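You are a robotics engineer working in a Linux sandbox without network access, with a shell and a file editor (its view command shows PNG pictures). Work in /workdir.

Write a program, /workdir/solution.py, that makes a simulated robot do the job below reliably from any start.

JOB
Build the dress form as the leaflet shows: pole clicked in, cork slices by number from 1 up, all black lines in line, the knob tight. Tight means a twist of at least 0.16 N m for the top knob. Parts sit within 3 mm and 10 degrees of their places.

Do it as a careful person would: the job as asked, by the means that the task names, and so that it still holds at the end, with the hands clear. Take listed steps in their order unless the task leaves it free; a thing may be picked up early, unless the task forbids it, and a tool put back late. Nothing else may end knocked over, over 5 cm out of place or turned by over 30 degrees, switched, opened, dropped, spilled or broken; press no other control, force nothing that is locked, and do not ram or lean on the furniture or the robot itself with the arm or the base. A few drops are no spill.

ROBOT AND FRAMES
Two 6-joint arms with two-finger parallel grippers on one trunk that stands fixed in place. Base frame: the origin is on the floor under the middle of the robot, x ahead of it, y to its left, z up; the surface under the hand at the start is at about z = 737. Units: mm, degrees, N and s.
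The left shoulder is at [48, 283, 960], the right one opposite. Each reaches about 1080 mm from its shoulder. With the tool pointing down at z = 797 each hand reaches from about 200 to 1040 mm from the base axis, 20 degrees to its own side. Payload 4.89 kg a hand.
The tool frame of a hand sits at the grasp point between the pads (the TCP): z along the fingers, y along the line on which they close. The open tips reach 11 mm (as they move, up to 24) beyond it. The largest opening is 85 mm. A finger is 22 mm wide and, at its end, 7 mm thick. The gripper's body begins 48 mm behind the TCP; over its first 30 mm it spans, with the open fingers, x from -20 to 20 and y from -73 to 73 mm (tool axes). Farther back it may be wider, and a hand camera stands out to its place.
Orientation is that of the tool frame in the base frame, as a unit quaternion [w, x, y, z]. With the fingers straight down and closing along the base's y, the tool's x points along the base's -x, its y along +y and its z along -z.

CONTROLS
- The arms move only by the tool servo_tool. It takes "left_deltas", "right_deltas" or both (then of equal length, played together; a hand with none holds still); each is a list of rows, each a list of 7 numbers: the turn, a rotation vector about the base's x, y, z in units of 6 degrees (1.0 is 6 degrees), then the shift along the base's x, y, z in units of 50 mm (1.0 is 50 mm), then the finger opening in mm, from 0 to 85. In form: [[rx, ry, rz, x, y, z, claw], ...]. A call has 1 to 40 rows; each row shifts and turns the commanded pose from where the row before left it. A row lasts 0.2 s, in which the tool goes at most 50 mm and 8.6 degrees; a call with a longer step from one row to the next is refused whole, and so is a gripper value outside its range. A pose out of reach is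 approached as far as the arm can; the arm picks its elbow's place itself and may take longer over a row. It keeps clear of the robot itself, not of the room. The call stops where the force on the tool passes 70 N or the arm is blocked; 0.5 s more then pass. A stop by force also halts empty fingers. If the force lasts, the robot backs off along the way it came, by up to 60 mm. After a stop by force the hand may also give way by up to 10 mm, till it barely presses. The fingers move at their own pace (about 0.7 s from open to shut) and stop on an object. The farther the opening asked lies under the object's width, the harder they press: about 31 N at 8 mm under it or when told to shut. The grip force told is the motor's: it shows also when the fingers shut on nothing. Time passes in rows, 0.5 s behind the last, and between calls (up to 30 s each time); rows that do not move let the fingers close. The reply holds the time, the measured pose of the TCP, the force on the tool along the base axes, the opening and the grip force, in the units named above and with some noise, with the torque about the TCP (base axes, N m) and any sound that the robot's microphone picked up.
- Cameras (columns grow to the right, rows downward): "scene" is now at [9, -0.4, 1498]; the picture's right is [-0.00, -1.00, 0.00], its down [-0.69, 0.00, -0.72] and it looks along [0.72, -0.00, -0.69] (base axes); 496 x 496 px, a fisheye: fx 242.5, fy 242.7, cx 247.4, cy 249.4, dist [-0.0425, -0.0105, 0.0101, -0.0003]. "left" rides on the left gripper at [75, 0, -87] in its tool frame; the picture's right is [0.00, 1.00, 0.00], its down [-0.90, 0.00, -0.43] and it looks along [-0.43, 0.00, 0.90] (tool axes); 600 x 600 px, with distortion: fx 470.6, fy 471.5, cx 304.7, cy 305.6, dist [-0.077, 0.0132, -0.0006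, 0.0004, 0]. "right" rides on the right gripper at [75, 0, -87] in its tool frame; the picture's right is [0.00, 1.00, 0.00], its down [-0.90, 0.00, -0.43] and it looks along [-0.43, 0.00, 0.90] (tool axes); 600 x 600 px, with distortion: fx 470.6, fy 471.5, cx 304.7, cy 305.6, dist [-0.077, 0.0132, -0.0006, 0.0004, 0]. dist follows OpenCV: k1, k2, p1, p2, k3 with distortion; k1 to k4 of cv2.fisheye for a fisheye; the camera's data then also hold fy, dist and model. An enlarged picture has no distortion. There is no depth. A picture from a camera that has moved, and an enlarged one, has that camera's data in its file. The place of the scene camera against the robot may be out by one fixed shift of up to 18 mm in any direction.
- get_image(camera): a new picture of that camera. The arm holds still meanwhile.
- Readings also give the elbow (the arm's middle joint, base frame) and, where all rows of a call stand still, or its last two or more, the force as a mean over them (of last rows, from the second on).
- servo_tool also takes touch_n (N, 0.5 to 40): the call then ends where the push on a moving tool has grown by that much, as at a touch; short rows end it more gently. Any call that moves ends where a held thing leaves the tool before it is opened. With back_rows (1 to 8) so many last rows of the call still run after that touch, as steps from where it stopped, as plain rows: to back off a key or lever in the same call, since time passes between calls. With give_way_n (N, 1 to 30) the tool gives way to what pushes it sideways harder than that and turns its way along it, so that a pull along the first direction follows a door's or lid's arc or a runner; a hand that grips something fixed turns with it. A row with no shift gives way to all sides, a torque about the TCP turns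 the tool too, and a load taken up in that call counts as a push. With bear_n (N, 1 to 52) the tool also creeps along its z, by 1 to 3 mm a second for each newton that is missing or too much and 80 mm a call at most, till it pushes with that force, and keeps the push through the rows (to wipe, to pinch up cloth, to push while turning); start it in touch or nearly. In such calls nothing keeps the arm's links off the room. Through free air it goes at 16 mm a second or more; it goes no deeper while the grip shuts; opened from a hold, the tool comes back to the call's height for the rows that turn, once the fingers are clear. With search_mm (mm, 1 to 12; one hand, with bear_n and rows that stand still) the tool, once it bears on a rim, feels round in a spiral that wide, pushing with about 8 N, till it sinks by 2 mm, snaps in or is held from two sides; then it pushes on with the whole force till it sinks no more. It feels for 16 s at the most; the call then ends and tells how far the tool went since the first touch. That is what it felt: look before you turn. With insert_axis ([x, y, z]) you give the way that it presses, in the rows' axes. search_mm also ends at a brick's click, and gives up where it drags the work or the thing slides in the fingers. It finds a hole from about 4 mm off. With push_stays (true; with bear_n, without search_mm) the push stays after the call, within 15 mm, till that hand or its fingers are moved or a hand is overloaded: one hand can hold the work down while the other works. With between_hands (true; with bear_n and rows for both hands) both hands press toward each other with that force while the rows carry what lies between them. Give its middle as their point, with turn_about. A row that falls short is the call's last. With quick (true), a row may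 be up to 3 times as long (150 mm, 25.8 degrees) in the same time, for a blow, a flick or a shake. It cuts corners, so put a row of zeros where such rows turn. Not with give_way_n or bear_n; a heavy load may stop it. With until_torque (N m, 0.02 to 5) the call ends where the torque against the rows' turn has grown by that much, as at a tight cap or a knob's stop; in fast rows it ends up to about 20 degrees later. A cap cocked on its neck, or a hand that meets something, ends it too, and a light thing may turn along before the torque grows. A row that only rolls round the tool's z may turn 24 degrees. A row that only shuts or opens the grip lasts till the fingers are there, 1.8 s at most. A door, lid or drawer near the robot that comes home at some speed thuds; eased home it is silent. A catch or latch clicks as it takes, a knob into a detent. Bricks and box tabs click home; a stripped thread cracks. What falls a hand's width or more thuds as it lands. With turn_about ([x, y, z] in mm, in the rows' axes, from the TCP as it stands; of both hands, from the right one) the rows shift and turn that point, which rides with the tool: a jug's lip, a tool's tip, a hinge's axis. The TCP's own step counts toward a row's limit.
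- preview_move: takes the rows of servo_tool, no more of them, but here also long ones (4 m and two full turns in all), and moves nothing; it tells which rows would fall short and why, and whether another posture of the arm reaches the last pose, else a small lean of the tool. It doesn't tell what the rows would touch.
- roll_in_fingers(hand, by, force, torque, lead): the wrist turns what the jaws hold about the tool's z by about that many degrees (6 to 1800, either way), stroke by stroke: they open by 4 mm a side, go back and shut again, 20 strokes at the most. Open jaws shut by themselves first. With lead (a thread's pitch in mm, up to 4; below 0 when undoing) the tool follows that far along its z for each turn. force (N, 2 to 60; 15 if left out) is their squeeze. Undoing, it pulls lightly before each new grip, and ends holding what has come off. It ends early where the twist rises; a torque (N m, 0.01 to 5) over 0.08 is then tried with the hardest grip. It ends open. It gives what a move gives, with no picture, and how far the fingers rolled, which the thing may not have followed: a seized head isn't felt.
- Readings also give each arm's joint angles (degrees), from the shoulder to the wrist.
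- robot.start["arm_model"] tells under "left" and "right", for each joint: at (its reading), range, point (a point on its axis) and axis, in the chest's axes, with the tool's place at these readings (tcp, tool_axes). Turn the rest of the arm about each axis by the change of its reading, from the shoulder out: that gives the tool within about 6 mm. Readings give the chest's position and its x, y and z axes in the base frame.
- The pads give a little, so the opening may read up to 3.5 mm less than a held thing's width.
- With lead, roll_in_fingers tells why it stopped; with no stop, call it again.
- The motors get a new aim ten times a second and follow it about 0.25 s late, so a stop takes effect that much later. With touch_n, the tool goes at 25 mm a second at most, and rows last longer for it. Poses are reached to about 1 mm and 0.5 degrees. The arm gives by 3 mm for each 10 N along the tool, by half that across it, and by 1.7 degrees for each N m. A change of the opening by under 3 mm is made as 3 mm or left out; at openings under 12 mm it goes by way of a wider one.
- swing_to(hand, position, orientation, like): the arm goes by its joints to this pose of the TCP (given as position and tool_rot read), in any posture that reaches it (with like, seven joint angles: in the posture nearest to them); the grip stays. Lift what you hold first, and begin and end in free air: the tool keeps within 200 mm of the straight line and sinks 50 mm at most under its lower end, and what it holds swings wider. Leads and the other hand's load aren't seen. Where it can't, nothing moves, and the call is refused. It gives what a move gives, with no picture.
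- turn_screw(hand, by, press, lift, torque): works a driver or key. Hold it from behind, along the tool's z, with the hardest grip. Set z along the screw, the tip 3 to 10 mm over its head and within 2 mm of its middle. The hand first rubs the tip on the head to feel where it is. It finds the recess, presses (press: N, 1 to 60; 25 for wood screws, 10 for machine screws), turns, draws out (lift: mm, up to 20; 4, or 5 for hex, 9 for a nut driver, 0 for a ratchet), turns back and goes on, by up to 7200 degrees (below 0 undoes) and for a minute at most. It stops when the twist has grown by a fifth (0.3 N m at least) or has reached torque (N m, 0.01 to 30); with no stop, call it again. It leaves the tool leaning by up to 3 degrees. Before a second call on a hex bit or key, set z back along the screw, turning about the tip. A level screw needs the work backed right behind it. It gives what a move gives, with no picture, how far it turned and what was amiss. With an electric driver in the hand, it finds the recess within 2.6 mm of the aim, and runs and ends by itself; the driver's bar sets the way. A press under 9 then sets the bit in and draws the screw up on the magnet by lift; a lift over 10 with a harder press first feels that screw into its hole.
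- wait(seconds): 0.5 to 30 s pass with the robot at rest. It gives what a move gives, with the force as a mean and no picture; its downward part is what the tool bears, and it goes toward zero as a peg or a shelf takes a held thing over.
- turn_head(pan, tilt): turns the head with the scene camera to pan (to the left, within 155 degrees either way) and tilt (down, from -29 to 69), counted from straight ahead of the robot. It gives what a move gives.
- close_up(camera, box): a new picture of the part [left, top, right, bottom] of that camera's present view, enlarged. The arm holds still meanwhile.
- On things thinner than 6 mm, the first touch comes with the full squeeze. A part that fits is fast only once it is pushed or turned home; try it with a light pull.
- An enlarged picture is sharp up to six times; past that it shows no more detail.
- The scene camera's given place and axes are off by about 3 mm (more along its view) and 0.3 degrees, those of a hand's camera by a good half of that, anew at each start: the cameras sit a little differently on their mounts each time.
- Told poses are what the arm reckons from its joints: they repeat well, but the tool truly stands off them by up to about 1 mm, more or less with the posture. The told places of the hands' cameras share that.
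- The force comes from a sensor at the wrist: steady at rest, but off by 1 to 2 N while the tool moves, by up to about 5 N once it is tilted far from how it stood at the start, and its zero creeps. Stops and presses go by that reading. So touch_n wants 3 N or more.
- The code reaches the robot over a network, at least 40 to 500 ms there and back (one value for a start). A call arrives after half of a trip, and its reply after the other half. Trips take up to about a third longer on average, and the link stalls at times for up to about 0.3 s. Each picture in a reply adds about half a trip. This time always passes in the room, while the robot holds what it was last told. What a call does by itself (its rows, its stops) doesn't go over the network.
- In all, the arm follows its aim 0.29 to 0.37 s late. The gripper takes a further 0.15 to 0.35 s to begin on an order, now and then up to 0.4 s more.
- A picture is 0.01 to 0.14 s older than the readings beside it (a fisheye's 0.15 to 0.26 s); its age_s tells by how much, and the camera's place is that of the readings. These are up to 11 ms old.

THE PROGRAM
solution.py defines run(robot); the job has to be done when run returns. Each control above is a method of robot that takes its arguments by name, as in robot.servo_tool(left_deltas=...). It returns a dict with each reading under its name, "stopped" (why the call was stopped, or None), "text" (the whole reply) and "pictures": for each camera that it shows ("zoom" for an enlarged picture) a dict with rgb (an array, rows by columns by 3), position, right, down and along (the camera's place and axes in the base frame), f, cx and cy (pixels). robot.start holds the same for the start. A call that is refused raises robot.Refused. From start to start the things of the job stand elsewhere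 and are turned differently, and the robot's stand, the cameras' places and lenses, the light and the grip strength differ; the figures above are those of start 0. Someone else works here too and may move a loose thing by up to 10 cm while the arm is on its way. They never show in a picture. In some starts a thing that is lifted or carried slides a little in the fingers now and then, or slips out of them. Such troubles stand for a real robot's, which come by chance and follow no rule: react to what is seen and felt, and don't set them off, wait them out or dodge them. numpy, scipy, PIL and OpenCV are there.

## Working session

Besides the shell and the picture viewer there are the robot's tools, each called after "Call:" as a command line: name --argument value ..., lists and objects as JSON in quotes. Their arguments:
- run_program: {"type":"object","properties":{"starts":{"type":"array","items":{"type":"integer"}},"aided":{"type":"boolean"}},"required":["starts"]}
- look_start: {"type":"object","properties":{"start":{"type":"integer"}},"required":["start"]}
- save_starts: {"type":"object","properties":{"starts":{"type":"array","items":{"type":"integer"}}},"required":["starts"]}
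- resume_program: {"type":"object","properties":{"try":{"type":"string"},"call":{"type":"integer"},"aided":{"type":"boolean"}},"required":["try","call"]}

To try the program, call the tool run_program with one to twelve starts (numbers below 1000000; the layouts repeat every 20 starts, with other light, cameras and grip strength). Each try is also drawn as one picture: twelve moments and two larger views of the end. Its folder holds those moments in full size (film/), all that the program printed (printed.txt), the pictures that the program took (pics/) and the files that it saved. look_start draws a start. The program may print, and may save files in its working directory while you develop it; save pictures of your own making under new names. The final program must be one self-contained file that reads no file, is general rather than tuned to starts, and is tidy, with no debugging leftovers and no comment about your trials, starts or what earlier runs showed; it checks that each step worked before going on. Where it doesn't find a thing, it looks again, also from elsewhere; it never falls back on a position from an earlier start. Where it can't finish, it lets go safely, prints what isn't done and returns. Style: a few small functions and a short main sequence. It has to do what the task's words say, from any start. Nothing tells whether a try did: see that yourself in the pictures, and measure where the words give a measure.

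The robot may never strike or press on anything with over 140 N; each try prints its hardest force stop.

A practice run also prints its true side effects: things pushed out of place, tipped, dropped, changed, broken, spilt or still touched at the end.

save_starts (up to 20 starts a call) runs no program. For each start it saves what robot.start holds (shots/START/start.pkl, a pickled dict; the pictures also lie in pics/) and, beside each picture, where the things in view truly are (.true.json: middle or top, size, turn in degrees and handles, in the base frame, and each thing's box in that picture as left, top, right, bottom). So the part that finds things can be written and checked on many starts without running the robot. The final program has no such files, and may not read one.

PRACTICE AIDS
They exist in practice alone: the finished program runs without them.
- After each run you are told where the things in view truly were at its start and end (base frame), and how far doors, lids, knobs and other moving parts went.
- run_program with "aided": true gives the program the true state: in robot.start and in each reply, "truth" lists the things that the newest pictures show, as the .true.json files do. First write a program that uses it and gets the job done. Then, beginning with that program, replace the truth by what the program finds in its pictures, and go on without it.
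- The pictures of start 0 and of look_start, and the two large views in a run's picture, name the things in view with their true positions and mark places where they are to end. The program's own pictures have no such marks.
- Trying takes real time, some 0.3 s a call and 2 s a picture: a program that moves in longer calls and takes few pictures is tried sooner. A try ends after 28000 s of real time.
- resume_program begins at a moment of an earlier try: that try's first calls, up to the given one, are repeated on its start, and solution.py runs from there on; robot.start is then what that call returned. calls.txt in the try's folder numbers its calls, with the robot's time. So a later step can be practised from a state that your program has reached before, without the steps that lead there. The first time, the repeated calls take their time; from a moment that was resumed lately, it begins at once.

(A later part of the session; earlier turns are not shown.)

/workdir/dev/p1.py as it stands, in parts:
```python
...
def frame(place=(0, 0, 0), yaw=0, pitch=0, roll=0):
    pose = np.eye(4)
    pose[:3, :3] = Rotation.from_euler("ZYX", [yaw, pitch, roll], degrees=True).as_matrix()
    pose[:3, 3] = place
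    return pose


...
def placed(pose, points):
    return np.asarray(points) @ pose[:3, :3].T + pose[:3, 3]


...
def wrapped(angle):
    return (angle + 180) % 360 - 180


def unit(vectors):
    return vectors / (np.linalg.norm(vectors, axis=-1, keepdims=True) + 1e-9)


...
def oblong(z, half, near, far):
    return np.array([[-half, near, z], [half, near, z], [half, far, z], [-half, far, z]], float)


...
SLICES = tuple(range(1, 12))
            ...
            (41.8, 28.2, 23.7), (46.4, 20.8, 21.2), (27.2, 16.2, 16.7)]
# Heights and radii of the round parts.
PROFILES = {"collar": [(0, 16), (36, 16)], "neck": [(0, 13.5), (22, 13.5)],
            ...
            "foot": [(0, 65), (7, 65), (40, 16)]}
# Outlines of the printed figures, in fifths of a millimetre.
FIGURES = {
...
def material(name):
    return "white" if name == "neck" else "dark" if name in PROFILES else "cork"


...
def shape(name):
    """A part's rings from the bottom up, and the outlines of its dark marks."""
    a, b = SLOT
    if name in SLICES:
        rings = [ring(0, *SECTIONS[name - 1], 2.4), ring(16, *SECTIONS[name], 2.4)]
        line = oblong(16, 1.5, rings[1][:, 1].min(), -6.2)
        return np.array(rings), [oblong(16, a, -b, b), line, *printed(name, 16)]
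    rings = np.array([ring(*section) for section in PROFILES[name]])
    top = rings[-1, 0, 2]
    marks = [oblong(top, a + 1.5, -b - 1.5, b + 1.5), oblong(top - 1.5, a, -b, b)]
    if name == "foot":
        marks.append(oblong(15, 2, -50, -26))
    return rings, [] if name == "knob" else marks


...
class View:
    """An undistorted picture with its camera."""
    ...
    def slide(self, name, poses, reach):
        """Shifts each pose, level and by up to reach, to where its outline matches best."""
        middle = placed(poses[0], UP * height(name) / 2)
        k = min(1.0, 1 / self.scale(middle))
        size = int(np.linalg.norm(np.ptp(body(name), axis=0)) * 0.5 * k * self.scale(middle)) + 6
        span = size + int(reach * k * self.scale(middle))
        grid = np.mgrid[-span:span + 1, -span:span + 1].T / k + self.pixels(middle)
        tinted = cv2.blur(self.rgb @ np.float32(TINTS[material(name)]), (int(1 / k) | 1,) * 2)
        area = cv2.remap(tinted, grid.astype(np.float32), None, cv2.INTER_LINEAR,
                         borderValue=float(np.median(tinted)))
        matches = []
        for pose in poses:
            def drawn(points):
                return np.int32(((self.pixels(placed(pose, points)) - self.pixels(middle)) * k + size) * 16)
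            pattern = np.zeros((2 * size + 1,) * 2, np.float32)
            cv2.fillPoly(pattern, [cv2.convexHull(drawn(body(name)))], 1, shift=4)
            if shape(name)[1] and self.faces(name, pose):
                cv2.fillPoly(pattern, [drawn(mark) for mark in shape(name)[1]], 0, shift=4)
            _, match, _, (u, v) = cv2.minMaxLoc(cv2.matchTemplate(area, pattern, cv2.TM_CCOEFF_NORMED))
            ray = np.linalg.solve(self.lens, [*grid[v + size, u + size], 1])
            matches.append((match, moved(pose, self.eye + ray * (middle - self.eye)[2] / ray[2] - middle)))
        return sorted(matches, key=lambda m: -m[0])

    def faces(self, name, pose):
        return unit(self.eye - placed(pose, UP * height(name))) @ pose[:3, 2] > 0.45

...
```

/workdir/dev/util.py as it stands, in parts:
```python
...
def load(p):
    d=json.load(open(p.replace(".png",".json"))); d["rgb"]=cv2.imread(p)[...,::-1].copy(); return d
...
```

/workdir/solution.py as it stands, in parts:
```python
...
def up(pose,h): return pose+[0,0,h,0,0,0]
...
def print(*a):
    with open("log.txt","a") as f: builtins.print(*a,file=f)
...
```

View /tmp/a.png

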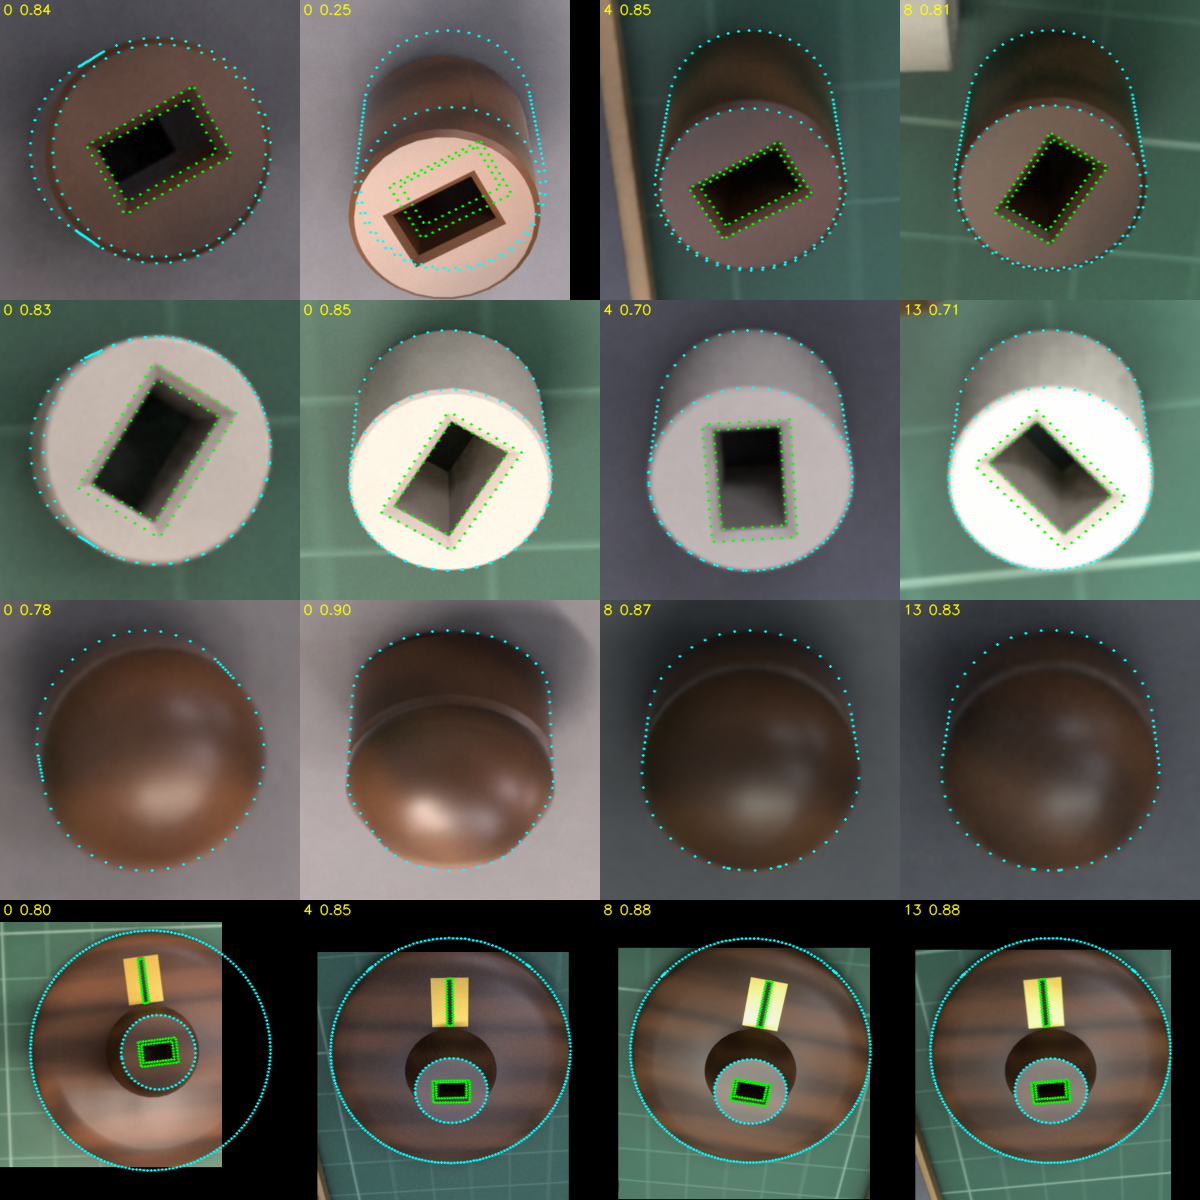

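```bash
cd /workdir && python3 - <<'E'
s=open("dev/p1.py").read()
a=s.index("# Heights and radii"); b=s.index("# Outlines of the printed")
s=s[:a]+'''# The other parts, as the arguments of their rings from the bottom up.
PROFILES = {"collar": [(0, 15.4), (1, 16), (35, 16), (36, 15)],
            "neck": [(0, 12.8), (1, 13.5), (21, 13.5), (22, 13.3)],
            "knob": [(0, 13.5), (15, 13.5), (19, 11.6), (22, 9.5), (24, 3)],
            "foot": [(0, 65), (8, 65), (17, 23), (40, 17)],
            "block": [(0, 19, 17, 17, 7), (30, 19, 17, 17, 7)]}
'''+s[b:]
s=s.replace('''    marks = [oblong(top, a + 1.5, -b - 1.5, b + 1.5), oblong(top - 1.5, a, -b, b)]''','''    marks = [oblong(top, a + 1.3, -b - 1.3, b + 1.3), oblong(top - 1.4, a, -b, b)]''')
s=s.replace("oblong(15, 2, -50, -26)","oblong(16.7, 1.5, -48, -25)")
s=s.replace('''"dark" if name in PROFILES else "cork"''','''"dark" if name in ("foot", "collar", "knob") else "cork"''')
s=s.replace("            if shape(name)[1] and self.faces(name, pose):","            if material(name) != \"dark\" and self.faces(name, pose):")
open("dev/p1.py","w").write(s)
E
cat > dev/p2.py <<'E'


# ---------------------------------------------------------------- the arms

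CAMERA = np.array([75.0, 0.0, -87.0])  # a hand's camera in its tool frame


class Trouble(Exception):
    """A step did not work."""


def tool(place, bearing=180, tilt=0):
    """A tool pose: fingers down, camera towards the bearing; tilt swings the fingers that way."""
    return frame(place, bearing, -tilt, 180)


def tip_reach(opening):
    return np.sqrt(57.15 ** 2 - (opening / 2 - 5) ** 2) - 32.2


def gripper_balls(opening):
    """Balls (x, y, z, radius) that fill the gripper and its camera, in the tool frame."""
    w, tip = opening / 2, tip_reach(opening)
    half = [(x, w + 3.5, tip - back, 3.5) for x in (-8.5, 0, 8.5) for back in (3, 11, 19)]
    half += [(x, w + r, tip - back, r) for x in (-4, 4) for back, r in ((27, 8), (42, 12), (58, 15))]
    half += [(0, w / 2 + 33, -66, 20), (0, 15, -68, 21), (0, 40, -92, 24), (-36, 12, -100, 22),
             (80, 6, -100, 17)]
    middle = [(55, 0, -112, 16), (0, 0, -125, 44), (0, 0, -165, 48), (0, 0, -200, 50)]
    return np.vstack([half, np.multiply(half, (1, -1, 1, 1)), middle])


def between(start, end, long_way=False):
    """A function from 0..1 to the poses on the way; the bearing turns the short or long way round."""
    a, b = (np.r_[p[:3, 3], Rotation.from_matrix(p[:3, :3]).as_euler("ZYX", degrees=True)]
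            for p in (start, end))
    change = np.r_[(b - a)[:3], wrapped((b - a)[3:])]
    change[3] -= long_way * np.copysign(360, change[3])
    return a, change


def line(start, end, long_way=False):
    """Closely spaced poses from start to end; the bearing turns the short or the long way round."""
    a, change = between(start, end, long_way)
    count = int(max(np.linalg.norm(change[:3]) / 11.5, abs(change[3:]).sum() / 2.05)) + 1
    steps = a + np.linspace(0, 1, count + 1)[1:, None] * change
    poses = np.tile(np.eye(4), (count, 1, 1))
    poses[:, :3, :3] = Rotation.from_euler("ZYX", steps[:, 3:], degrees=True).as_matrix()
    poses[:, :3, 3] = steps[:, :3]
    return poses


class Hand:
    def __init__(self, robot, name):
        self.robot, self.name, self.reading = robot, name, robot.start
        self.side = 1 if name == "left" else -1
        self.shoulder = np.array([60, 420 * self.side, 960])
        self.home = tool((400, 300 * self.side, 1300))
        self.claw = 85
        self.camera_error = np.zeros(3)

    def read(self, key):
        return np.array(self.reading[f"{self.name}_{key}"])

    @property
    def pose(self):
        pose = frame(self.read("position"))
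        pose[:3, :3] = Rotation.from_quat(self.read("tool_rot"), scalar_first=True).as_matrix()
        return pose

    def arm_balls(self, poses):
        """Balls that fill the wrist and forearm at these poses; None if one is out of reach."""
        x, z = poses[:, :3, 0], poses[:, :3, 2]
        wrist = poses[:, :3, 3] - 242 * z - self.shoulder
        radius = np.maximum(np.hypot(wrist[:, 0], wrist[:, 1]), 135)
        heading = np.arctan2(wrist[:, 1], wrist[:, 0]) + self.side * np.arcsin(134 / radius)
        left = np.c_[-np.sin(heading), np.cos(heading), 0 * heading]
        outward = unit(np.cross(z, left))
        inner = wrist - 100 * outward
        outer = inner + 134 * self.side * left
        span = np.linalg.norm(outer, axis=1, keepdims=True)
        if (span.max() > 806 or min(span.min(), radius.min()) < 230
                or (x * outward).sum(1).max() > 0.985 or abs((z * left).sum(1)).max() > 0.88):
            return None
        along = (425 ** 2 - 392 ** 2 + span ** 2) / (2 * span)
        elbow = unit(outer) * along + np.cross(unit(outer), left) * np.sqrt(425 ** 2 - along ** 2)
        centres = np.stack([wrist, inner, *np.linspace(outer, elbow, 6)], 1) + self.shoulder
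        return np.dstack([centres, np.full(centres.shape[:2], 70)])

    def play(self, poses, **options):
        """Moves through the poses, one to a row. Gives the reason if it was stopped."""
        rows = [[*Rotation.from_matrix(b[:3, :3] @ a[:3, :3].T).as_rotvec(degrees=True) / 6,
                 *(b - a)[:3, 3] / 50, self.claw] for a, b in zip([self.pose, *poses], poses)]
        for i in range(0, len(rows), 40):
            deltas = {f"{self.name}_deltas": np.array(rows[i:i + 40]).tolist()}
            self.reading = self.robot.servo_tool(**deltas, **options)
            if self.reading["stopped"]:
                return self.reading["stopped"]

    def look(self, point, radius):
        """An enlarged picture of what lies within a radius of a point."""
        lens = self.robot.start["pictures"][self.name]
        x, y, z = placed(np.linalg.inv(self.pose), point) - CAMERA
        scale, size = lens["f"] / (0.903 * z - 0.43 * x), len(lens["rgb"])
        half = min(radius * scale, size / 2)
        middle = lens["cx"] + scale * y, lens["cy"] - scale * (0.903 * x + 0.43 * z)
        middle = np.clip(middle, half, size - half)
        box = [int(v) for v in (*(middle - half), *(middle + half))]
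        picture = self.robot.close_up(camera=self.name, box=box)["pictures"]["zoom"]
        return View(picture, self.pose[:3, :3] @ self.camera_error)
E
cat > dev/dbg.py <<'E'


import builtins, json, time, pickle
_SIZES=[(92,58),(90,58),(86,56),(76,50),(65,44),(68,46),(75,53),(79,57),(84,57),(93,52),(93,42)]
def things(r):
    T={}
    for t in r.get("truth",[]):
        n=t["name"].split()[-1]
        if n=="slice": n=_SIZES.index(tuple(int(v) for v in t["size"][:2]))+1
        if "centre" in t: T[{"piece":"neck"}.get(n,n)]=(np.array(t["centre"],float),t["yaw"],t["tilt"])
    return T
def log(*a):
    with open("log.txt","a") as f: builtins.print(*a,file=f)
E
cat dev/p1.py dev/p2.py dev/dbg.py - > solution.py <<'E'
def rows(a,b):
    l=line(a,b); return list(l[::-4][::-1])
def run(robot):
    H=[Hand(robot,"left"),Hand(robot,"right")]
    for h in H: h.play(rows(h.pose,h.home))
    robot.turn_head(pan=0,tilt=45)
    r=robot.get_image(camera="scene"); T=things(r); json.dump(r["truth"],open("truth.json","w"))
    for x in (70,183,296): robot.close_up(camera="scene",box=[x,188,x+130,318])
    table=T["foot"][0][2]-20; order=[]
    T["block"]=(np.r_[T["pole"][0][:2],table+25],0,0)
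    for h in H:
        N=[n for n in [*range(1,12),"collar","neck","knob","foot","block"] if (h.side>0)==(T[n][0][1]>T["foot"][0][1])]
        for n in sorted(N,key=lambda n:T[n][0][0]):
            c=T[n][0]
            if n in SLICES and T[n][2]<3 and (n+int(c[0]))%2: continue
            for k in range(25,300,30):
                q=tool((c[0]-k,c[1],table+330))
                B=h.arm_balls(q[None])
                if B is not None: break
            h.play(rows(h.pose,q)+[q]); h.look(c,95 if n=="foot" else 80); order.append(n)
            log(n,k,(h.pose-q)[:3,3].round(1),h.read("elbow"),B[0,-1,:3].round(),h.read("joint angles"))
        h.play(rows(h.pose,h.home))
    json.dump(order,open("order.json","w"))
E
python3 -c "
import pickle;s=pickle.load(open('shots/0/start.pkl','rb'));print(s['pictures']['left'].keys())
for i in range(20):
    s=pickle.load(open(f'shots/{i}/start.pkl','rb'));p=s['pictures'];print(i,p['scene']['rgb'].shape,p['scene']['f'],p['scene']['cx'],p['left']['rgb'].shape,p['left']['f'],p['right']['f'],s['left_position'],s['right_position'])"
```

```text
dict_keys(['position', 'right', 'down', 'along', 'f', 'cx', 'cy', 'fy', 'dist', 'model', 'age_s', 'rgb'])
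0 (496, 496, 3) 242.5 247.4 (600, 600, 3) 470.6 470.6 [503.9, 245.8, 1018.4] [636.1, -215.1, 1032.4]
1 (496, 496, 3) 242.5 247.4 (600, 600, 3) 470.6 470.6 [517.8, 212.6, 1067.0] [638.8, -339.1, 1095.6]
2 (496, 496, 3) 242.5 247.4 (600, 600, 3) 470.6 470.6 [503.5, 246.7, 1086.0] [529.6, -183.6, 1092.0]
3 (496, 496, 3) 242.5 247.4 (600, 600, 3) 470.6 470.6 [568.6, 305.4, 1045.0] [608.8, -282.1, 986.6]
4 (496, 496, 3) 242.5 247.4 (600, 600, 3) 470.6 470.6 [670.1, 339.3, 981.6] [545.3, -129.4, 1067.2]
5 (496, 496, 3) 242.5 247.4 (600, 600, 3) 470.6 470.6 [575.4, 359.1, 1082.5] [552.0, -96.6, 1047.9]
6 (496, 496, 3) 242.5 247.4 (600, 600, 3) 470.6 470.6 [634.3, 443.8, 1062.7] [544.1, -133.7, 1026.1]
7 (496, 496, 3) 242.5 247.4 (600, 600, 3) 470.6 470.6 [662.3, 229.4, 1052.1] [629.3, -240.6, 1001.9]
8 (496, 496, 3) 242.5 247.4 (600, 600, 3) 470.6 470.6 [729.9, 334.6, 989.8] [584.6, -272.3, 1070.2]
9 (496, 496, 3) 242.5 247.4 (600, 600, 3) 470.6 470.6 [674.0, 377.1, 1007.2] [546.4, -124.8, 1019.0]
10 (496, 496, 3) 242.5 247.4 (600, 600, 3) 470.6 470.6 [652.7, 270.3, 1085.0] [527.8, -190.1, 1077.6]
11 (496, 496, 3) 242.5 247.4 (600, 600, 3) 470.6 470.6 [630.1, 491.6, 1070.9] [539.9, -150.6, 1027.0]
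12 (496, 496, 3) 242.5 247.4 (600, 600, 3) 470.6 470.6 [518.4, 392.9, 1005.4] [560.3, -19.5, 1002.7]
13 (496, 496, 3) 242.5 247.4 (600, 600, 3) 470.6 470.6 [598.5, 399.2, 995.5] [548.1, -118.6, 1074.1]
14 (496, 496, 3) 242.5 247.4 (600, 600, 3) 470.6 470.6 [671.5, 409.4, 999.4] [554.4, -81.8, 1086.6]
15 (496, 496, 3) 242.5 247.4 (600, 600, 3) 470.6 470.6 [542.3, 302.3, 1001.9] [677.1, -208.2, 1006.3]
16 (496, 496, 3) 242.5 247.4 (600, 600, 3) 470.6 470.6 [581.0, 388.0, 1052.7] [640.6, -167.6, 982.6]
17 (496, 496, 3) 242.5 247.4 (600, 600, 3) 470.6 470.6 [555.8, 359.8, 1001.7] [546.5, -122.7, 976.3]
18 (496, 496, 3) 242.5 247.4 (600, 600, 3) 470.6 470.6 [593.5, 426.3, 1077.0] [642.1, -122.1, 988.5]
19 (496, 496, 3) 242.5 247.4 (600, 600, 3) 470.6 470.6 [526.6, 407.6, 1070.2] [560.1, -5.4, 1016.9]
```

Call:
run_program --starts '[20,21,22,23,24,25,26,27,28,29,30,31]' --aided true

```text
start 20: the program ran to its end; ended at 39 s after 31 calls; force stops 0; side effects: none; picture: runs/011_start20/film.png
truly, at the start (base frame, mm): form foot middle [753.0, -29.0, 754.0], turned -82.0 degrees; wooden collar middle [685.0, 342.0, 762.0], turned -61.0 degrees; cork slice middle [732.0, -191.0, 752.0], turned -82.0 degrees; cork slice middle [823.0, 260.0, 752.0], turned -96.0 degrees; cork slice middle [569.0, -346.0, 751.0], turned 132.0 degrees; cork slice middle [564.0, 75.0, 752.0], turned -148.0 degrees; cork slice middle [568.0, 318.0, 752.0], turned 106.0 degrees; cork slice middle [621.0, -149.0, 752.0], turned -62.0 degrees; cork slice middle [731.0, -323.0, 752.0], turned -96.0 degrees; cork slice middle [682.0, 109.0, 752.0], turned 162.0 degrees; cork slice middle [832.0, -188.0, 752.0], turned -78.0 degrees; cork slice middle [692.0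, 258.0, 752.0], turned 25.0 degrees; cork slice middle [825.0, 129.0, 752.0], turned -82.0 degrees; neck piece middle [695.0, 442.0, 745.0], turned -31.0 degrees; flat pole middle [847.0, -377.0, 878.0], turned -88.0 degrees; top knob middle [683.0, -419.0, 756.0], turned -88.0 degrees
truly, at the end (base frame, mm): form foot middle [753.0, -29.0, 754.0], turned -82.0 degrees; wooden collar middle [685.0, 342.0, 762.0], turned -61.0 degrees; cork slice middle [732.0, -191.0, 752.0], turned -82.0 degrees; cork slice middle [823.0, 260.0, 752.0], turned -96.0 degrees; cork slice middle [569.0, -346.0, 751.0], turned 132.0 degrees; cork slice middle [564.0, 75.0, 752.0], turned -148.0 degrees; cork slice middle [568.0, 318.0, 752.0], turned 106.0 degrees; cork slice middle [621.0, -149.0, 752.0], turned -62.0 degrees; cork slice middle [731.0, -323.0, 752.0], turned -96.0 degrees; cork slice middle [682.0, 109.0, 752.0], turned 162.0 degrees; cork slice middle [832.0, -188.0, 752.0], turned -78.0 degrees; cork slice middle [692.0, 258.0, 752.0], turned 25.0 degrees; cork slice middle [825.0, 129.0, 752.0], turned -82.0 degrees; neck piece middle [695.0, 442.0, 745.0], turned -31.0 degrees; flat pole middle [847.0, -377.0, 878.0], turned -88.0 degrees; top knob middle [683.0, -419.0, 756.0], turned -88.0 degrees

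start 21: the program ran to its end; ended at 43 s after 27 calls; force stops 0; side effects: none; picture: runs/011_start21/film.png
truly, at the start (base frame, mm): form foot middle [612.0, -108.0, 762.0], turned -100.0 degrees; wooden collar middle [668.0, 252.0, 769.0], turned -61.0 degrees; cork slice middle [622.0, -264.0, 759.0], turned -87.0 degrees; cork slice middle [791.0, 241.0, 759.0], turned -22.0 degrees; cork slice middle [447.0, -378.0, 758.0], turned 27.0 degrees; cork slice middle [543.0, 52.0, 759.0], turned -39.0 degrees; cork slice middle [489.0, 202.0, 759.0], turned 172.0 degrees; cork slice middle [461.0, -241.0, 759.0], turned -34.0 degrees; cork slice middle [626.0, -381.0, 759.0], turned 170.0 degrees; cork slice middle [633.0, 51.0, 759.0], turned -90.0 degrees; cork slice middle [723.0, -271.0, 759.0], turned -83.0 degrees; cork slice middle [656.0, 157.0, 759.0], turned 17.0 degrees; cork slice middle [746.0, 45.0, 759.0], turned -87.0 degrees; neck piece middle [573.0, 363.0, 752.0], turned -145.0 degrees; flat pole middle [720.0, -460.0, 886.0], turned -93.0 degrees; pole board middle [614.0, -362.0, 761.0], turned -93.0 degrees
truly, at the end (base frame, mm): form foot middle [612.0, -108.0, 762.0], turned -100.0 degrees; wooden collar middle [668.0, 252.0, 769.0], turned -61.0 degrees; cork slice middle [622.0, -264.0, 759.0], turned -87.0 degrees; cork slice middle [791.0, 241.0, 759.0], turned -22.0 degrees; cork slice middle [447.0, -378.0, 758.0], turned 27.0 degrees; cork slice middle [543.0, 52.0, 759.0], turned -39.0 degrees; cork slice middle [489.0, 202.0, 759.0], turned 172.0 degrees; cork slice middle [461.0, -241.0, 759.0], turned -34.0 degrees; cork slice middle [626.0, -381.0, 759.0], turned 170.0 degrees; cork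 slice middle [633.0, 51.0, 759.0], turned -90.0 degrees; cork slice middle [723.0, -271.0, 759.0], turned -83.0 degrees; cork slice middle [656.0, 157.0, 759.0], turned 17.0 degrees; cork slice middle [746.0, 45.0, 759.0], turned -87.0 degrees; neck piece middle [573.0, 363.0, 752.0], turned -145.0 degrees; flat pole middle [720.0, -460.0, 886.0], turned -93.0 degrees; top knob middle [565.0, -452.0, 763.0], turned -47.0 degrees

start 22: the program ran to its end; ended at 44 s after 35 calls; force stops 0; side effects: none; picture: runs/011_start22/film.png
truly, at the start (base frame, mm): form foot middle [684.0, 19.0, 755.0], turned -102.0 degrees; wooden collar middle [793.0, 407.0, 763.0], turned -101.0 degrees; cork slice middle [701.0, -136.0, 753.0], turned -88.0 degrees; cork slice middle [838.0, 303.0, 753.0], turned -102.0 degrees; cork slice middle [548.0, -240.0, 753.0], turned -49.0 degrees; cork slice middle [612.0, 186.0, 753.0], turned -84.0 degrees; cork slice middle [588.0, 427.0, 753.0], turned -18.0 degrees; cork slice middle [575.0, -111.0, 753.0], turned -170.0 degrees; cork slice middle [671.0, -269.0, 753.0], turned 81.0 degrees; cork slice middle [714.0, 179.0, 753.0], turned -91.0 degrees; cork slice middle [801.0, -144.0, 753.0], turned -84.0 degrees; cork slice middle [634.0, 302.0, 753.0], turned -86.0 degrees; cork slice middle [827.0, 172.0, 753.0], turned -88.0 degrees; neck piece middle [657.0, 491.0, 746.0], turned 62.0 degrees; flat pole middle [796.0, -333.0, 879.0], turned -94.0 degrees; top knob middle [628.0, -358.0, 757.0], turned -94.0 degrees
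truly, at the end (base frame, mm): form foot middle [684.0, 19.0, 755.0], turned -102.0 degrees; wooden collar middle [793.0, 407.0, 763.0], turned -101.0 degrees; cork slice middle [701.0, -136.0, 753.0], turned -88.0 degrees; cork slice middle [838.0, 303.0, 753.0], turned -102.0 degrees; cork slice middle [548.0, -240.0, 753.0], turned -49.0 degrees; cork slice middle [612.0, 186.0, 753.0], turned -84.0 degrees; cork slice middle [588.0, 427.0, 753.0], turned -18.0 degrees; cork slice middle [575.0, -111.0, 753.0], turned -170.0 degrees; cork slice middle [671.0, -269.0, 753.0], turned 81.0 degrees; cork slice middle [714.0, 179.0, 753.0], turned -91.0 degrees; cork slice middle [801.0, -144.0, 753.0], turned -84.0 degrees; cork slice middle [634.0, 302.0, 753.0], turned -86.0 degrees; cork slice middle [827.0, 172.0, 753.0], turned -88.0 degrees; neck piece middle [657.0, 491.0, 746.0], turned 62.0 degrees; flat pole middle [796.0, -333.0, 879.0], turned -94.0 degrees; top knob middle [628.0, -358.0, 757.0], turned -94.0 degrees

start 23: the program ran to its end; ended at 33 s after 27 calls; force stops 0; side effects: none; picture: runs/011_start23/film.png
truly, at the start (base frame, mm): form foot middle [794.0, -80.0, 755.0], turned -96.0 degrees; wooden collar middle [816.0, 385.0, 752.0], turned 18.0 degrees; cork slice middle [770.0, -243.0, 752.0], turned -87.0 degrees; cork slice middle [911.0, 282.0, 752.0], turned 58.0 degrees; cork slice middle [610.0, -361.0, 752.0], turned -10.0 degrees; cork slice middle [620.0, 49.0, 752.0], turned -39.0 degrees; cork slice middle [629.0, 279.0, 752.0], turned 99.0 degrees; cork slice middle [638.0, -212.0, 752.0], turned 63.0 degrees; cork slice middle [712.0, -384.0, 752.0], turned 100.0 degrees; cork slice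 middle [765.0, 73.0, 752.0], turned -90.0 degrees; cork slice middle [871.0, -250.0, 752.0], turned -83.0 degrees; cork slice middle [775.0, 205.0, 752.0], turned -98.0 degrees; cork slice middle [878.0, 67.0, 752.0], turned -87.0 degrees; neck piece middle [671.0, 349.0, 745.0], turned 90.0 degrees; flat pole middle [868.0, -439.0, 879.0], turned -93.0 degrees; top knob middle [682.0, -468.0, 756.0], turned 29.0 degrees
truly, at the end (base frame, mm): form foot middle [794.0, -80.0, 755.0], turned -96.0 degrees; wooden collar middle [816.0, 385.0, 752.0], turned 18.0 degrees; cork slice middle [770.0, -243.0, 752.0], turned -87.0 degrees; cork slice middle [911.0, 282.0, 752.0], turned 58.0 degrees; cork slice middle [610.0, -361.0, 752.0], turned -10.0 degrees; cork slice middle [620.0, 49.0, 752.0], turned -39.0 degrees; cork slice middle [629.0, 279.0, 752.0], turned 99.0 degrees; cork slice middle [638.0, -212.0, 752.0], turned 63.0 degrees; cork slice middle [712.0, -384.0, 752.0], turned 100.0 degrees; cork slice middle [765.0, 73.0, 752.0], turned -90.0 degrees; cork slice middle [871.0, -250.0, 752.0], turned -83.0 degrees; cork slice middle [775.0, 205.0, 752.0], turned -98.0 degrees; cork slice middle [878.0, 67.0, 752.0], turned -87.0 degrees; neck piece middle [671.0, 349.0, 745.0], turned 90.0 degrees; flat pole middle [868.0, -439.0, 879.0], turned -93.0 degrees; top knob middle [682.0, -468.0, 756.0], turned 29.0 degrees

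start 24: the program crashed; ended at 9 s after 7 calls; force stops 0; side effects: none; picture: runs/011_start24/film.png
truly, at the start (base frame, mm): form foot middle [767.0, -7.0, 753.0], turned -89.0 degrees; wooden collar middle [651.0, 431.0, 751.0], turned 120.0 degrees; cork slice middle [809.0, -154.0, 751.0], turned -80.0 degrees; cork slice middle [884.0, 301.0, 751.0], turned -94.0 degrees; cork slice middle [647.0, -270.0, 749.0], turned -79.0 degrees; cork slice middle [616.0, 134.0, 749.0], turned -107.0 degrees; cork slice middle [629.0, 314.0, 751.0], turned -177.0 degrees; cork slice middle [658.0, -146.0, 751.0], turned 125.0 degrees; cork slice middle [846.0, -247.0, 751.0], turned 177.0 degrees; cork slice middle [765.0, 150.0, 751.0], turned -116.0 degrees; cork slice middle [910.0, -147.0, 751.0], turned -76.0 degrees; cork slice middle [772.0, 293.0, 751.0], turned -91.0 degrees; cork slice middle [892.0, 169.0, 751.0], turned -80.0 degrees; neck piece middle [647.0, 380.0, 754.0], turned 4.0 degrees; flat pole middle [932.0, -335.0, 878.0], turned -86.0 degrees; slice board middle [777.0, 257.0, 738.0], turned -86.0 degrees
truly, at the end (base frame, mm): form foot middle [767.0, -7.0, 753.0], turned -89.0 degrees; wooden collar middle [651.0, 431.0, 751.0], turned 120.0 degrees; cork slice middle [809.0, -154.0, 751.0], turned -80.0 degrees; cork slice middle [884.0, 301.0, 751.0], turned -94.0 degrees; cork slice middle [647.0, -270.0, 749.0], turned -79.0 degrees; cork slice middle [616.0, 134.0, 749.0], turned -107.0 degrees; cork slice middle [629.0, 314.0, 751.0], turned -177.0 degrees; cork slice middle [658.0, -146.0, 751.0], turned 125.0 degrees; cork slice middle [846.0, -247.0, 751.0], turned 177.0 degrees; cork slice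 middle [765.0, 150.0, 751.0], turned -116.0 degrees; cork slice middle [910.0, -147.0, 751.0], turned -76.0 degrees; cork slice middle [772.0, 293.0, 751.0], turned -91.0 degrees; cork slice middle [892.0, 169.0, 751.0], turned -80.0 degrees; neck piece middle [647.0, 380.0, 754.0], turned 4.0 degrees; flat pole middle [932.0, -335.0, 878.0], turned -86.0 degrees; top knob middle [768.0, -383.0, 755.0], turned -86.0 degrees
Traceback (most recent call last):
  File "solution.py", line 377, in run
    N=[n for n in [*range(1,12),"collar","neck","knob","foot","block"] if (h.side>0)==(T[n][0][1]>T["foot"][0][1])]
                                                                                       ~^^^
KeyError: 'knob'

start 25: the program ran to its end; ended at 38 s after 29 calls; force stops 0; side effects: none; picture: runs/011_start25/film.png
truly, at the start (base frame, mm): form foot middle [769.0, 48.0, 754.0], turned -85.0 degrees; wooden collar middle [721.0, 497.0, 752.0], turned 121.0 degrees; cork slice middle [781.0, -101.0, 752.0], turned -83.0 degrees; cork slice middle [883.0, 410.0, 752.0], turned 45.0 degrees; cork slice middle [628.0, -250.0, 752.0], turned 88.0 degrees; cork slice middle [625.0, 171.0, 752.0], turned -94.0 degrees; cork slice middle [629.0, 274.0, 752.0], turned 10.0 degrees; cork slice middle [631.0, -91.0, 752.0], turned -24.0 degrees; cork slice middle [778.0, -217.0, 752.0], turned -137.0 degrees; cork slice middle [756.0, 214.0, 752.0], turned -87.0 degrees; cork slice middle [882.0, -101.0, 752.0], turned -79.0 degrees; cork slice middle [758.0, 346.0, 752.0], turned -95.0 degrees; cork slice middle [869.0, 215.0, 752.0], turned -84.0 degrees; neck piece middle [794.0, 469.0, 755.0], turned -136.0 degrees; flat pole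 middle [891.0, -290.0, 878.0], turned -89.0 degrees; top knob middle [696.0, -265.0, 756.0], turned -118.0 degrees
truly, at the end (base frame, mm): form foot middle [769.0, 48.0, 754.0], turned -85.0 degrees; wooden collar middle [721.0, 497.0, 752.0], turned 121.0 degrees; cork slice middle [781.0, -101.0, 752.0], turned -83.0 degrees; cork slice middle [883.0, 410.0, 752.0], turned 45.0 degrees; cork slice middle [628.0, -250.0, 752.0], turned 88.0 degrees; cork slice middle [625.0, 171.0, 752.0], turned -94.0 degrees; cork slice middle [629.0, 274.0, 752.0], turned 10.0 degrees; cork slice middle [631.0, -91.0, 752.0], turned -24.0 degrees; cork slice middle [778.0, -217.0, 752.0], turned -137.0 degrees; cork slice middle [756.0, 214.0, 752.0], turned -87.0 degrees; cork slice middle [882.0, -101.0, 752.0], turned -79.0 degrees; cork slice middle [758.0, 346.0, 752.0], turned -95.0 degrees; cork slice middle [869.0, 215.0, 752.0], turned -84.0 degrees; neck piece middle [794.0, 469.0, 755.0], turned -136.0 degrees; flat pole middle [891.0, -290.0, 878.0], turned -89.0 degrees; top knob middle [696.0, -265.0, 756.0], turned -118.0 degrees

start 26: the program ran to its end; ended at 33 s after 27 calls; force stops 0; side effects: none; picture: runs/011_start26/film.png
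truly, at the start (base frame, mm): form foot middle [765.0, 9.0, 761.0], turned -91.0 degrees; wooden collar middle [827.0, 410.0, 769.0], turned -24.0 degrees; cork slice middle [733.0, -143.0, 759.0], turned -90.0 degrees; cork slice middle [936.0, 366.0, 759.0], turned 32.0 degrees; cork slice middle [574.0, -261.0, 759.0], turned 44.0 degrees; cork slice middle [653.0, 166.0, 759.0], turned 26.0 degrees; cork slice middle [674.0, 280.0, 759.0], turned -50.0 degrees; cork slice middle [622.0, -133.0, 759.0], turned -90.0 degrees; cork slice middle [715.0, -274.0, 759.0], turned -104.0 degrees; cork slice middle [757.0, 171.0, 759.0], turned -93.0 degrees; cork slice middle [834.0, -154.0, 759.0], turned -86.0 degrees; cork slice middle [773.0, 303.0, 759.0], turned -101.0 degrees; cork slice middle [870.0, 160.0, 759.0], turned -90.0 degrees; neck piece middle [809.0, 463.0, 752.0], turned 81.0 degrees; flat pole middle [823.0, -344.0, 885.0], turned -96.0 degrees; top knob middle [661.0, -344.0, 762.0], turned 21.0 degrees
truly, at the end (base frame, mm): form foot middle [765.0, 9.0, 761.0], turned -91.0 degrees; wooden collar middle [827.0, 410.0, 769.0], turned -24.0 degrees; cork slice middle [733.0, -143.0, 759.0], turned -90.0 degrees; cork slice middle [936.0, 366.0, 759.0], turned 32.0 degrees; cork slice middle [574.0, -261.0, 759.0], turned 44.0 degrees; cork slice middle [653.0, 166.0, 759.0], turned 26.0 degrees; cork slice middle [674.0, 280.0, 759.0], turned -50.0 degrees; cork slice middle [622.0, -133.0, 759.0], turned -90.0 degrees; cork slice middle [715.0, -274.0, 759.0], turned -104.0 degrees; cork slice middle [757.0, 171.0, 759.0], turned -93.0 degrees; cork slice middle [834.0, -154.0, 759.0], turned -86.0 degrees; cork slice middle [773.0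, 303.0, 759.0], turned -101.0 degrees; cork slice middle [870.0, 160.0, 759.0], turned -90.0 degrees; neck piece middle [809.0, 463.0, 752.0], turned 81.0 degrees; flat pole middle [823.0, -344.0, 885.0], turned -96.0 degrees; top knob middle [661.0, -344.0, 762.0], turned 21.0 degrees

start 27: the program ran to its end; ended at 52 s after 35 calls; force stops 0; side effects: none; picture: runs/011_start27/film.png
truly, at the start (base frame, mm): form foot middle [801.0, -68.0, 753.0], turned -99.0 degrees; wooden collar middle [670.0, 340.0, 761.0], turned 28.0 degrees; cork slice middle [762.0, -228.0, 751.0], turned -88.0 degrees; cork slice middle [928.0, 283.0, 751.0], turned -27.0 degrees; cork slice middle [581.0, -338.0, 749.0], turned -47.0 degrees; cork slice middle [665.0, 60.0, 751.0], turned 167.0 degrees; cork slice middle [673.0, 208.0, 751.0], turned -66.0 degrees; cork slice middle [650.0, -221.0, 751.0], turned -88.0 degrees; cork slice middle [745.0, -378.0, 751.0], turned -64.0 degrees; cork slice middle [776.0, 87.0, 751.0], turned -91.0 degrees; cork slice middle [863.0, -236.0, 751.0], turned -84.0 degrees; cork slice middle [789.0, 206.0, 751.0], turned 172.0 degrees; cork slice middle [889.0, 79.0, 751.0], turned -88.0 degrees; neck piece middle [747.0, 270.0, 754.0], turned 95.0 degrees; flat pole middle [857.0, -426.0, 877.0], turned -94.0 degrees; top knob middle [689.0, -450.0, 755.0], turned -94.0 degrees
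truly, at the end (base frame, mm): form foot middle [801.0, -68.0, 753.0], turned -99.0 degrees; wooden collar middle [670.0, 340.0, 761.0], turned 28.0 degrees; cork slice middle [762.0, -228.0, 751.0], turned -88.0 degrees; cork slice middle [928.0, 283.0, 751.0], turned -27.0 degrees; cork slice middle [581.0, -338.0, 749.0], turned -47.0 degrees; cork slice middle [665.0, 60.0, 751.0], turned 167.0 degrees; cork slice middle [673.0, 208.0, 751.0], turned -66.0 degrees; cork slice middle [650.0, -221.0, 751.0], turned -88.0 degrees; cork slice middle [745.0, -378.0, 751.0], turned -64.0 degrees; cork slice middle [776.0, 87.0, 751.0], turned -91.0 degrees; cork slice middle [863.0, -236.0, 751.0], turned -84.0 degrees; cork slice middle [789.0, 206.0, 751.0], turned 172.0 degrees; cork slice middle [889.0, 79.0, 751.0], turned -88.0 degrees; neck piece middle [747.0, 270.0, 754.0], turned 95.0 degrees; flat pole middle [857.0, -426.0, 877.0], turned -94.0 degrees; top knob middle [689.0, -450.0, 755.0], turned -94.0 degrees

start 28: the program ran to its end; ended at 39 s after 33 calls; force stops 0; side effects: none; picture: runs/011_start28/film.png
truly, at the start (base frame, mm): form foot middle [732.0, -103.0, 764.0], turned -100.0 degrees; wooden collar middle [741.0, 366.0, 762.0], turned -33.0 degrees; cork slice middle [718.0, -244.0, 762.0], turned -35.0 degrees; cork slice middle [913.0, 235.0, 762.0], turned -84.0 degrees; cork slice middle [543.0, -332.0, 759.0], turned -82.0 degrees; cork slice middle [622.0, 1.0, 762.0], turned 89.0 degrees; cork slice middle [611.0, 206.0, 762.0], turned 55.0 degrees; cork slice middle [582.0, -211.0, 762.0], turned 103.0 degrees; cork slice middle [724.0, -426.0, 762.0], turned 68.0 degrees; cork slice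 middle [748.0, 48.0, 762.0], turned -93.0 degrees; cork slice middle [824.0, -277.0, 762.0], turned -86.0 degrees; cork slice middle [730.0, 172.0, 762.0], turned 9.0 degrees; cork slice middle [861.0, 37.0, 762.0], turned -90.0 degrees; neck piece middle [714.0, 338.0, 757.0], turned 1.0 degrees; flat pole middle [813.0, -466.0, 888.0], turned -96.0 degrees; top knob middle [644.0, -486.0, 765.0], turned -96.0 degrees
truly, at the end (base frame, mm): form foot middle [732.0, -103.0, 764.0], turned -100.0 degrees; wooden collar middle [741.0, 366.0, 762.0], turned -33.0 degrees; cork slice middle [718.0, -244.0, 762.0], turned -35.0 degrees; cork slice middle [913.0, 235.0, 762.0], turned -84.0 degrees; cork slice middle [543.0, -332.0, 759.0], turned -82.0 degrees; cork slice middle [622.0, 1.0, 762.0], turned 89.0 degrees; cork slice middle [611.0, 206.0, 762.0], turned 55.0 degrees; cork slice middle [582.0, -211.0, 762.0], turned 103.0 degrees; cork slice middle [724.0, -426.0, 762.0], turned 68.0 degrees; cork slice middle [748.0, 48.0, 762.0], turned -93.0 degrees; cork slice middle [824.0, -277.0, 762.0], turned -86.0 degrees; cork slice middle [730.0, 172.0, 762.0], turned 9.0 degrees; cork slice middle [861.0, 37.0, 762.0], turned -90.0 degrees; neck piece middle [714.0, 338.0, 757.0], turned 1.0 degrees; flat pole middle [813.0, -466.0, 888.0], turned -96.0 degrees; top knob middle [644.0, -486.0, 765.0], turned -96.0 degrees

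start 29: the program ran to its end; ended at 40 s after 31 calls; force stops 0; side effects: none; picture: runs/011_start29/film.png
truly, at the start (base frame, mm): form foot middle [670.0, 45.0, 769.0], turned -96.0 degrees; wooden collar middle [785.0, 416.0, 777.0], turned 171.0 degrees; cork slice middle [636.0, -116.0, 767.0], turned -90.0 degrees; cork slice middle [846.0, 370.0, 767.0], turned -97.0 degrees; cork slice middle [483.0, -199.0, 767.0], turned 68.0 degrees; cork slice middle [537.0, 168.0, 767.0], turned -140.0 degrees; cork slice middle [540.0, 398.0, 767.0], turned 32.0 degrees; cork slice middle [462.0, -91.0, 764.0], turned -22.0 degrees; cork slice middle [590.0, -267.0, 767.0], turned -148.0 degrees; cork slice middle [660.0, 199.0, 767.0], turned -93.0 degrees; cork slice middle [736.0, -127.0, 767.0], turned -86.0 degrees; cork slice middle [690.0, 321.0, 767.0], turned 176.0 degrees; cork slice middle [773.0, 188.0, 767.0], turned -90.0 degrees; neck piece middle [703.0, 388.0, 770.0], turned -141.0 degrees; flat pole middle [725.0, -316.0, 893.0], turned -96.0 degrees; top knob middle [556.0, -335.0, 771.0], turned -96.0 degrees
truly, at the end (base frame, mm): form foot middle [670.0, 45.0, 769.0], turned -96.0 degrees; wooden collar middle [785.0, 416.0, 777.0], turned 171.0 degrees; cork slice middle [636.0, -116.0, 767.0], turned -90.0 degrees; cork slice middle [846.0, 370.0, 767.0], turned -97.0 degrees; cork slice middle [483.0, -199.0, 767.0], turned 68.0 degrees; cork slice middle [537.0, 168.0, 767.0], turned -140.0 degrees; cork slice middle [540.0, 398.0, 767.0], turned 32.0 degrees; cork slice middle [462.0, -91.0, 764.0], turned -22.0 degrees; cork slice middle [590.0, -267.0, 767.0], turned -148.0 degrees; cork slice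 middle [660.0, 199.0, 767.0], turned -93.0 degrees; cork slice middle [736.0, -127.0, 767.0], turned -86.0 degrees; cork slice middle [690.0, 321.0, 767.0], turned 176.0 degrees; cork slice middle [773.0, 188.0, 767.0], turned -90.0 degrees; neck piece middle [703.0, 388.0, 770.0], turned -141.0 degrees; flat pole middle [725.0, -316.0, 893.0], turned -96.0 degrees; top knob middle [556.0, -335.0, 771.0], turned -96.0 degrees

start 30: the program ran to its end; ended at 39 s after 33 calls; force stops 0; side effects: none; picture: runs/011_start30/film.png
truly, at the start (base frame, mm): form foot middle [580.0, -63.0, 756.0], turned -12.0 degrees; wooden collar middle [537.0, 409.0, 754.0], turned 83.0 degrees; cork slice middle [622.0, -218.0, 754.0], turned -83.0 degrees; cork slice middle [750.0, 295.0, 754.0], turned 127.0 degrees; cork slice middle [481.0, -380.0, 754.0], turned -126.0 degrees; cork slice middle [474.0, 64.0, 754.0], turned -88.0 degrees; cork slice middle [442.0, 200.0, 752.0], turned -71.0 degrees; cork slice middle [533.0, -208.0, 754.0], turned -48.0 degrees; cork slice middle [639.0, -337.0, 754.0], turned -57.0 degrees; cork slice middle [607.0, 97.0, 754.0], turned -86.0 degrees; cork slice middle [723.0, -217.0, 754.0], turned -79.0 degrees; cork slice middle [578.0, 231.0, 754.0], turned -81.0 degrees; cork slice middle [720.0, 100.0, 754.0], turned -83.0 degrees; neck piece middle [620.0, 379.0, 747.0], turned -10.0 degrees; flat pole middle [735.0, -406.0, 880.0], turned -89.0 degrees; top knob middle [587.0, -448.0, 758.0], turned -22.0 degrees
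truly, at the end (base frame, mm): form foot middle [580.0, -63.0, 756.0], turned -12.0 degrees; wooden collar middle [537.0, 409.0, 754.0], turned 83.0 degrees; cork slice middle [622.0, -218.0, 754.0], turned -83.0 degrees; cork slice middle [750.0, 295.0, 754.0], turned 127.0 degrees; cork slice middle [481.0, -380.0, 754.0], turned -126.0 degrees; cork slice middle [474.0, 64.0, 754.0], turned -88.0 degrees; cork slice middle [442.0, 200.0, 752.0], turned -71.0 degrees; cork slice middle [533.0, -208.0, 754.0], turned -48.0 degrees; cork slice middle [639.0, -337.0, 754.0], turned -57.0 degrees; cork slice middle [607.0, 97.0, 754.0], turned -86.0 degrees; cork slice middle [723.0, -217.0, 754.0], turned -79.0 degrees; cork slice middle [578.0, 231.0, 754.0], turned -81.0 degrees; cork slice middle [720.0, 100.0, 754.0], turned -83.0 degrees; neck piece middle [620.0, 379.0, 747.0], turned -10.0 degrees; flat pole middle [735.0, -406.0, 880.0], turned -89.0 degrees; top knob middle [587.0, -448.0, 758.0], turned -22.0 degrees

start 31: the program ran to its end; ended at 31 s after 27 calls; force stops 0; side effects: none; picture: runs/011_start31/film.png
truly, at the start (base frame, mm): form foot middle [665.0, 69.0, 765.0], turned -93.0 degrees; wooden collar middle [602.0, 474.0, 773.0], turned 3.0 degrees; cork slice middle [688.0, -85.0, 763.0], turned -80.0 degrees; cork slice middle [835.0, 407.0, 760.0], turned -41.0 degrees; cork slice middle [588.0, -223.0, 763.0], turned -83.0 degrees; cork slice middle [569.0, 191.0, 763.0], turned -171.0 degrees; cork slice middle [543.0, 303.0, 763.0], turned -26.0 degrees; cork slice middle [525.0, -48.0, 763.0], turned -68.0 degrees; cork slice middle [738.0, -236.0, 763.0], turned 54.0 degrees; cork slice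 middle [675.0, 211.0, 763.0], turned -40.0 degrees; cork slice middle [789.0, -80.0, 763.0], turned -76.0 degrees; cork slice middle [646.0, 369.0, 763.0], turned -127.0 degrees; cork slice middle [774.0, 237.0, 763.0], turned -80.0 degrees; neck piece middle [558.0, 522.0, 756.0], turned -118.0 degrees; flat pole middle [808.0, -268.0, 889.0], turned -86.0 degrees; top knob middle [653.0, -267.0, 767.0], turned -65.0 degrees
truly, at the end (base frame, mm): form foot middle [665.0, 69.0, 765.0], turned -93.0 degrees; wooden collar middle [602.0, 474.0, 773.0], turned 3.0 degrees; cork slice middle [688.0, -85.0, 763.0], turned -80.0 degrees; cork slice middle [835.0, 407.0, 760.0], turned -41.0 degrees; cork slice middle [588.0, -223.0, 763.0], turned -83.0 degrees; cork slice middle [569.0, 191.0, 763.0], turned -171.0 degrees; cork slice middle [543.0, 303.0, 763.0], turned -26.0 degrees; cork slice middle [525.0, -48.0, 763.0], turned -68.0 degrees; cork slice middle [738.0, -236.0, 763.0], turned 54.0 degrees; cork slice middle [675.0, 211.0, 763.0], turned -40.0 degrees; cork slice middle [789.0, -80.0, 763.0], turned -76.0 degrees; cork slice middle [646.0, 369.0, 763.0], turned -127.0 degrees; cork slice middle [774.0, 237.0, 763.0], turned -80.0 degrees; neck piece middle [558.0, 522.0, 756.0], turned -118.0 degrees; flat pole middle [808.0, -268.0, 889.0], turned -86.0 degrees; top knob middle [653.0, -267.0, 767.0], turned -65.0 degrees
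```

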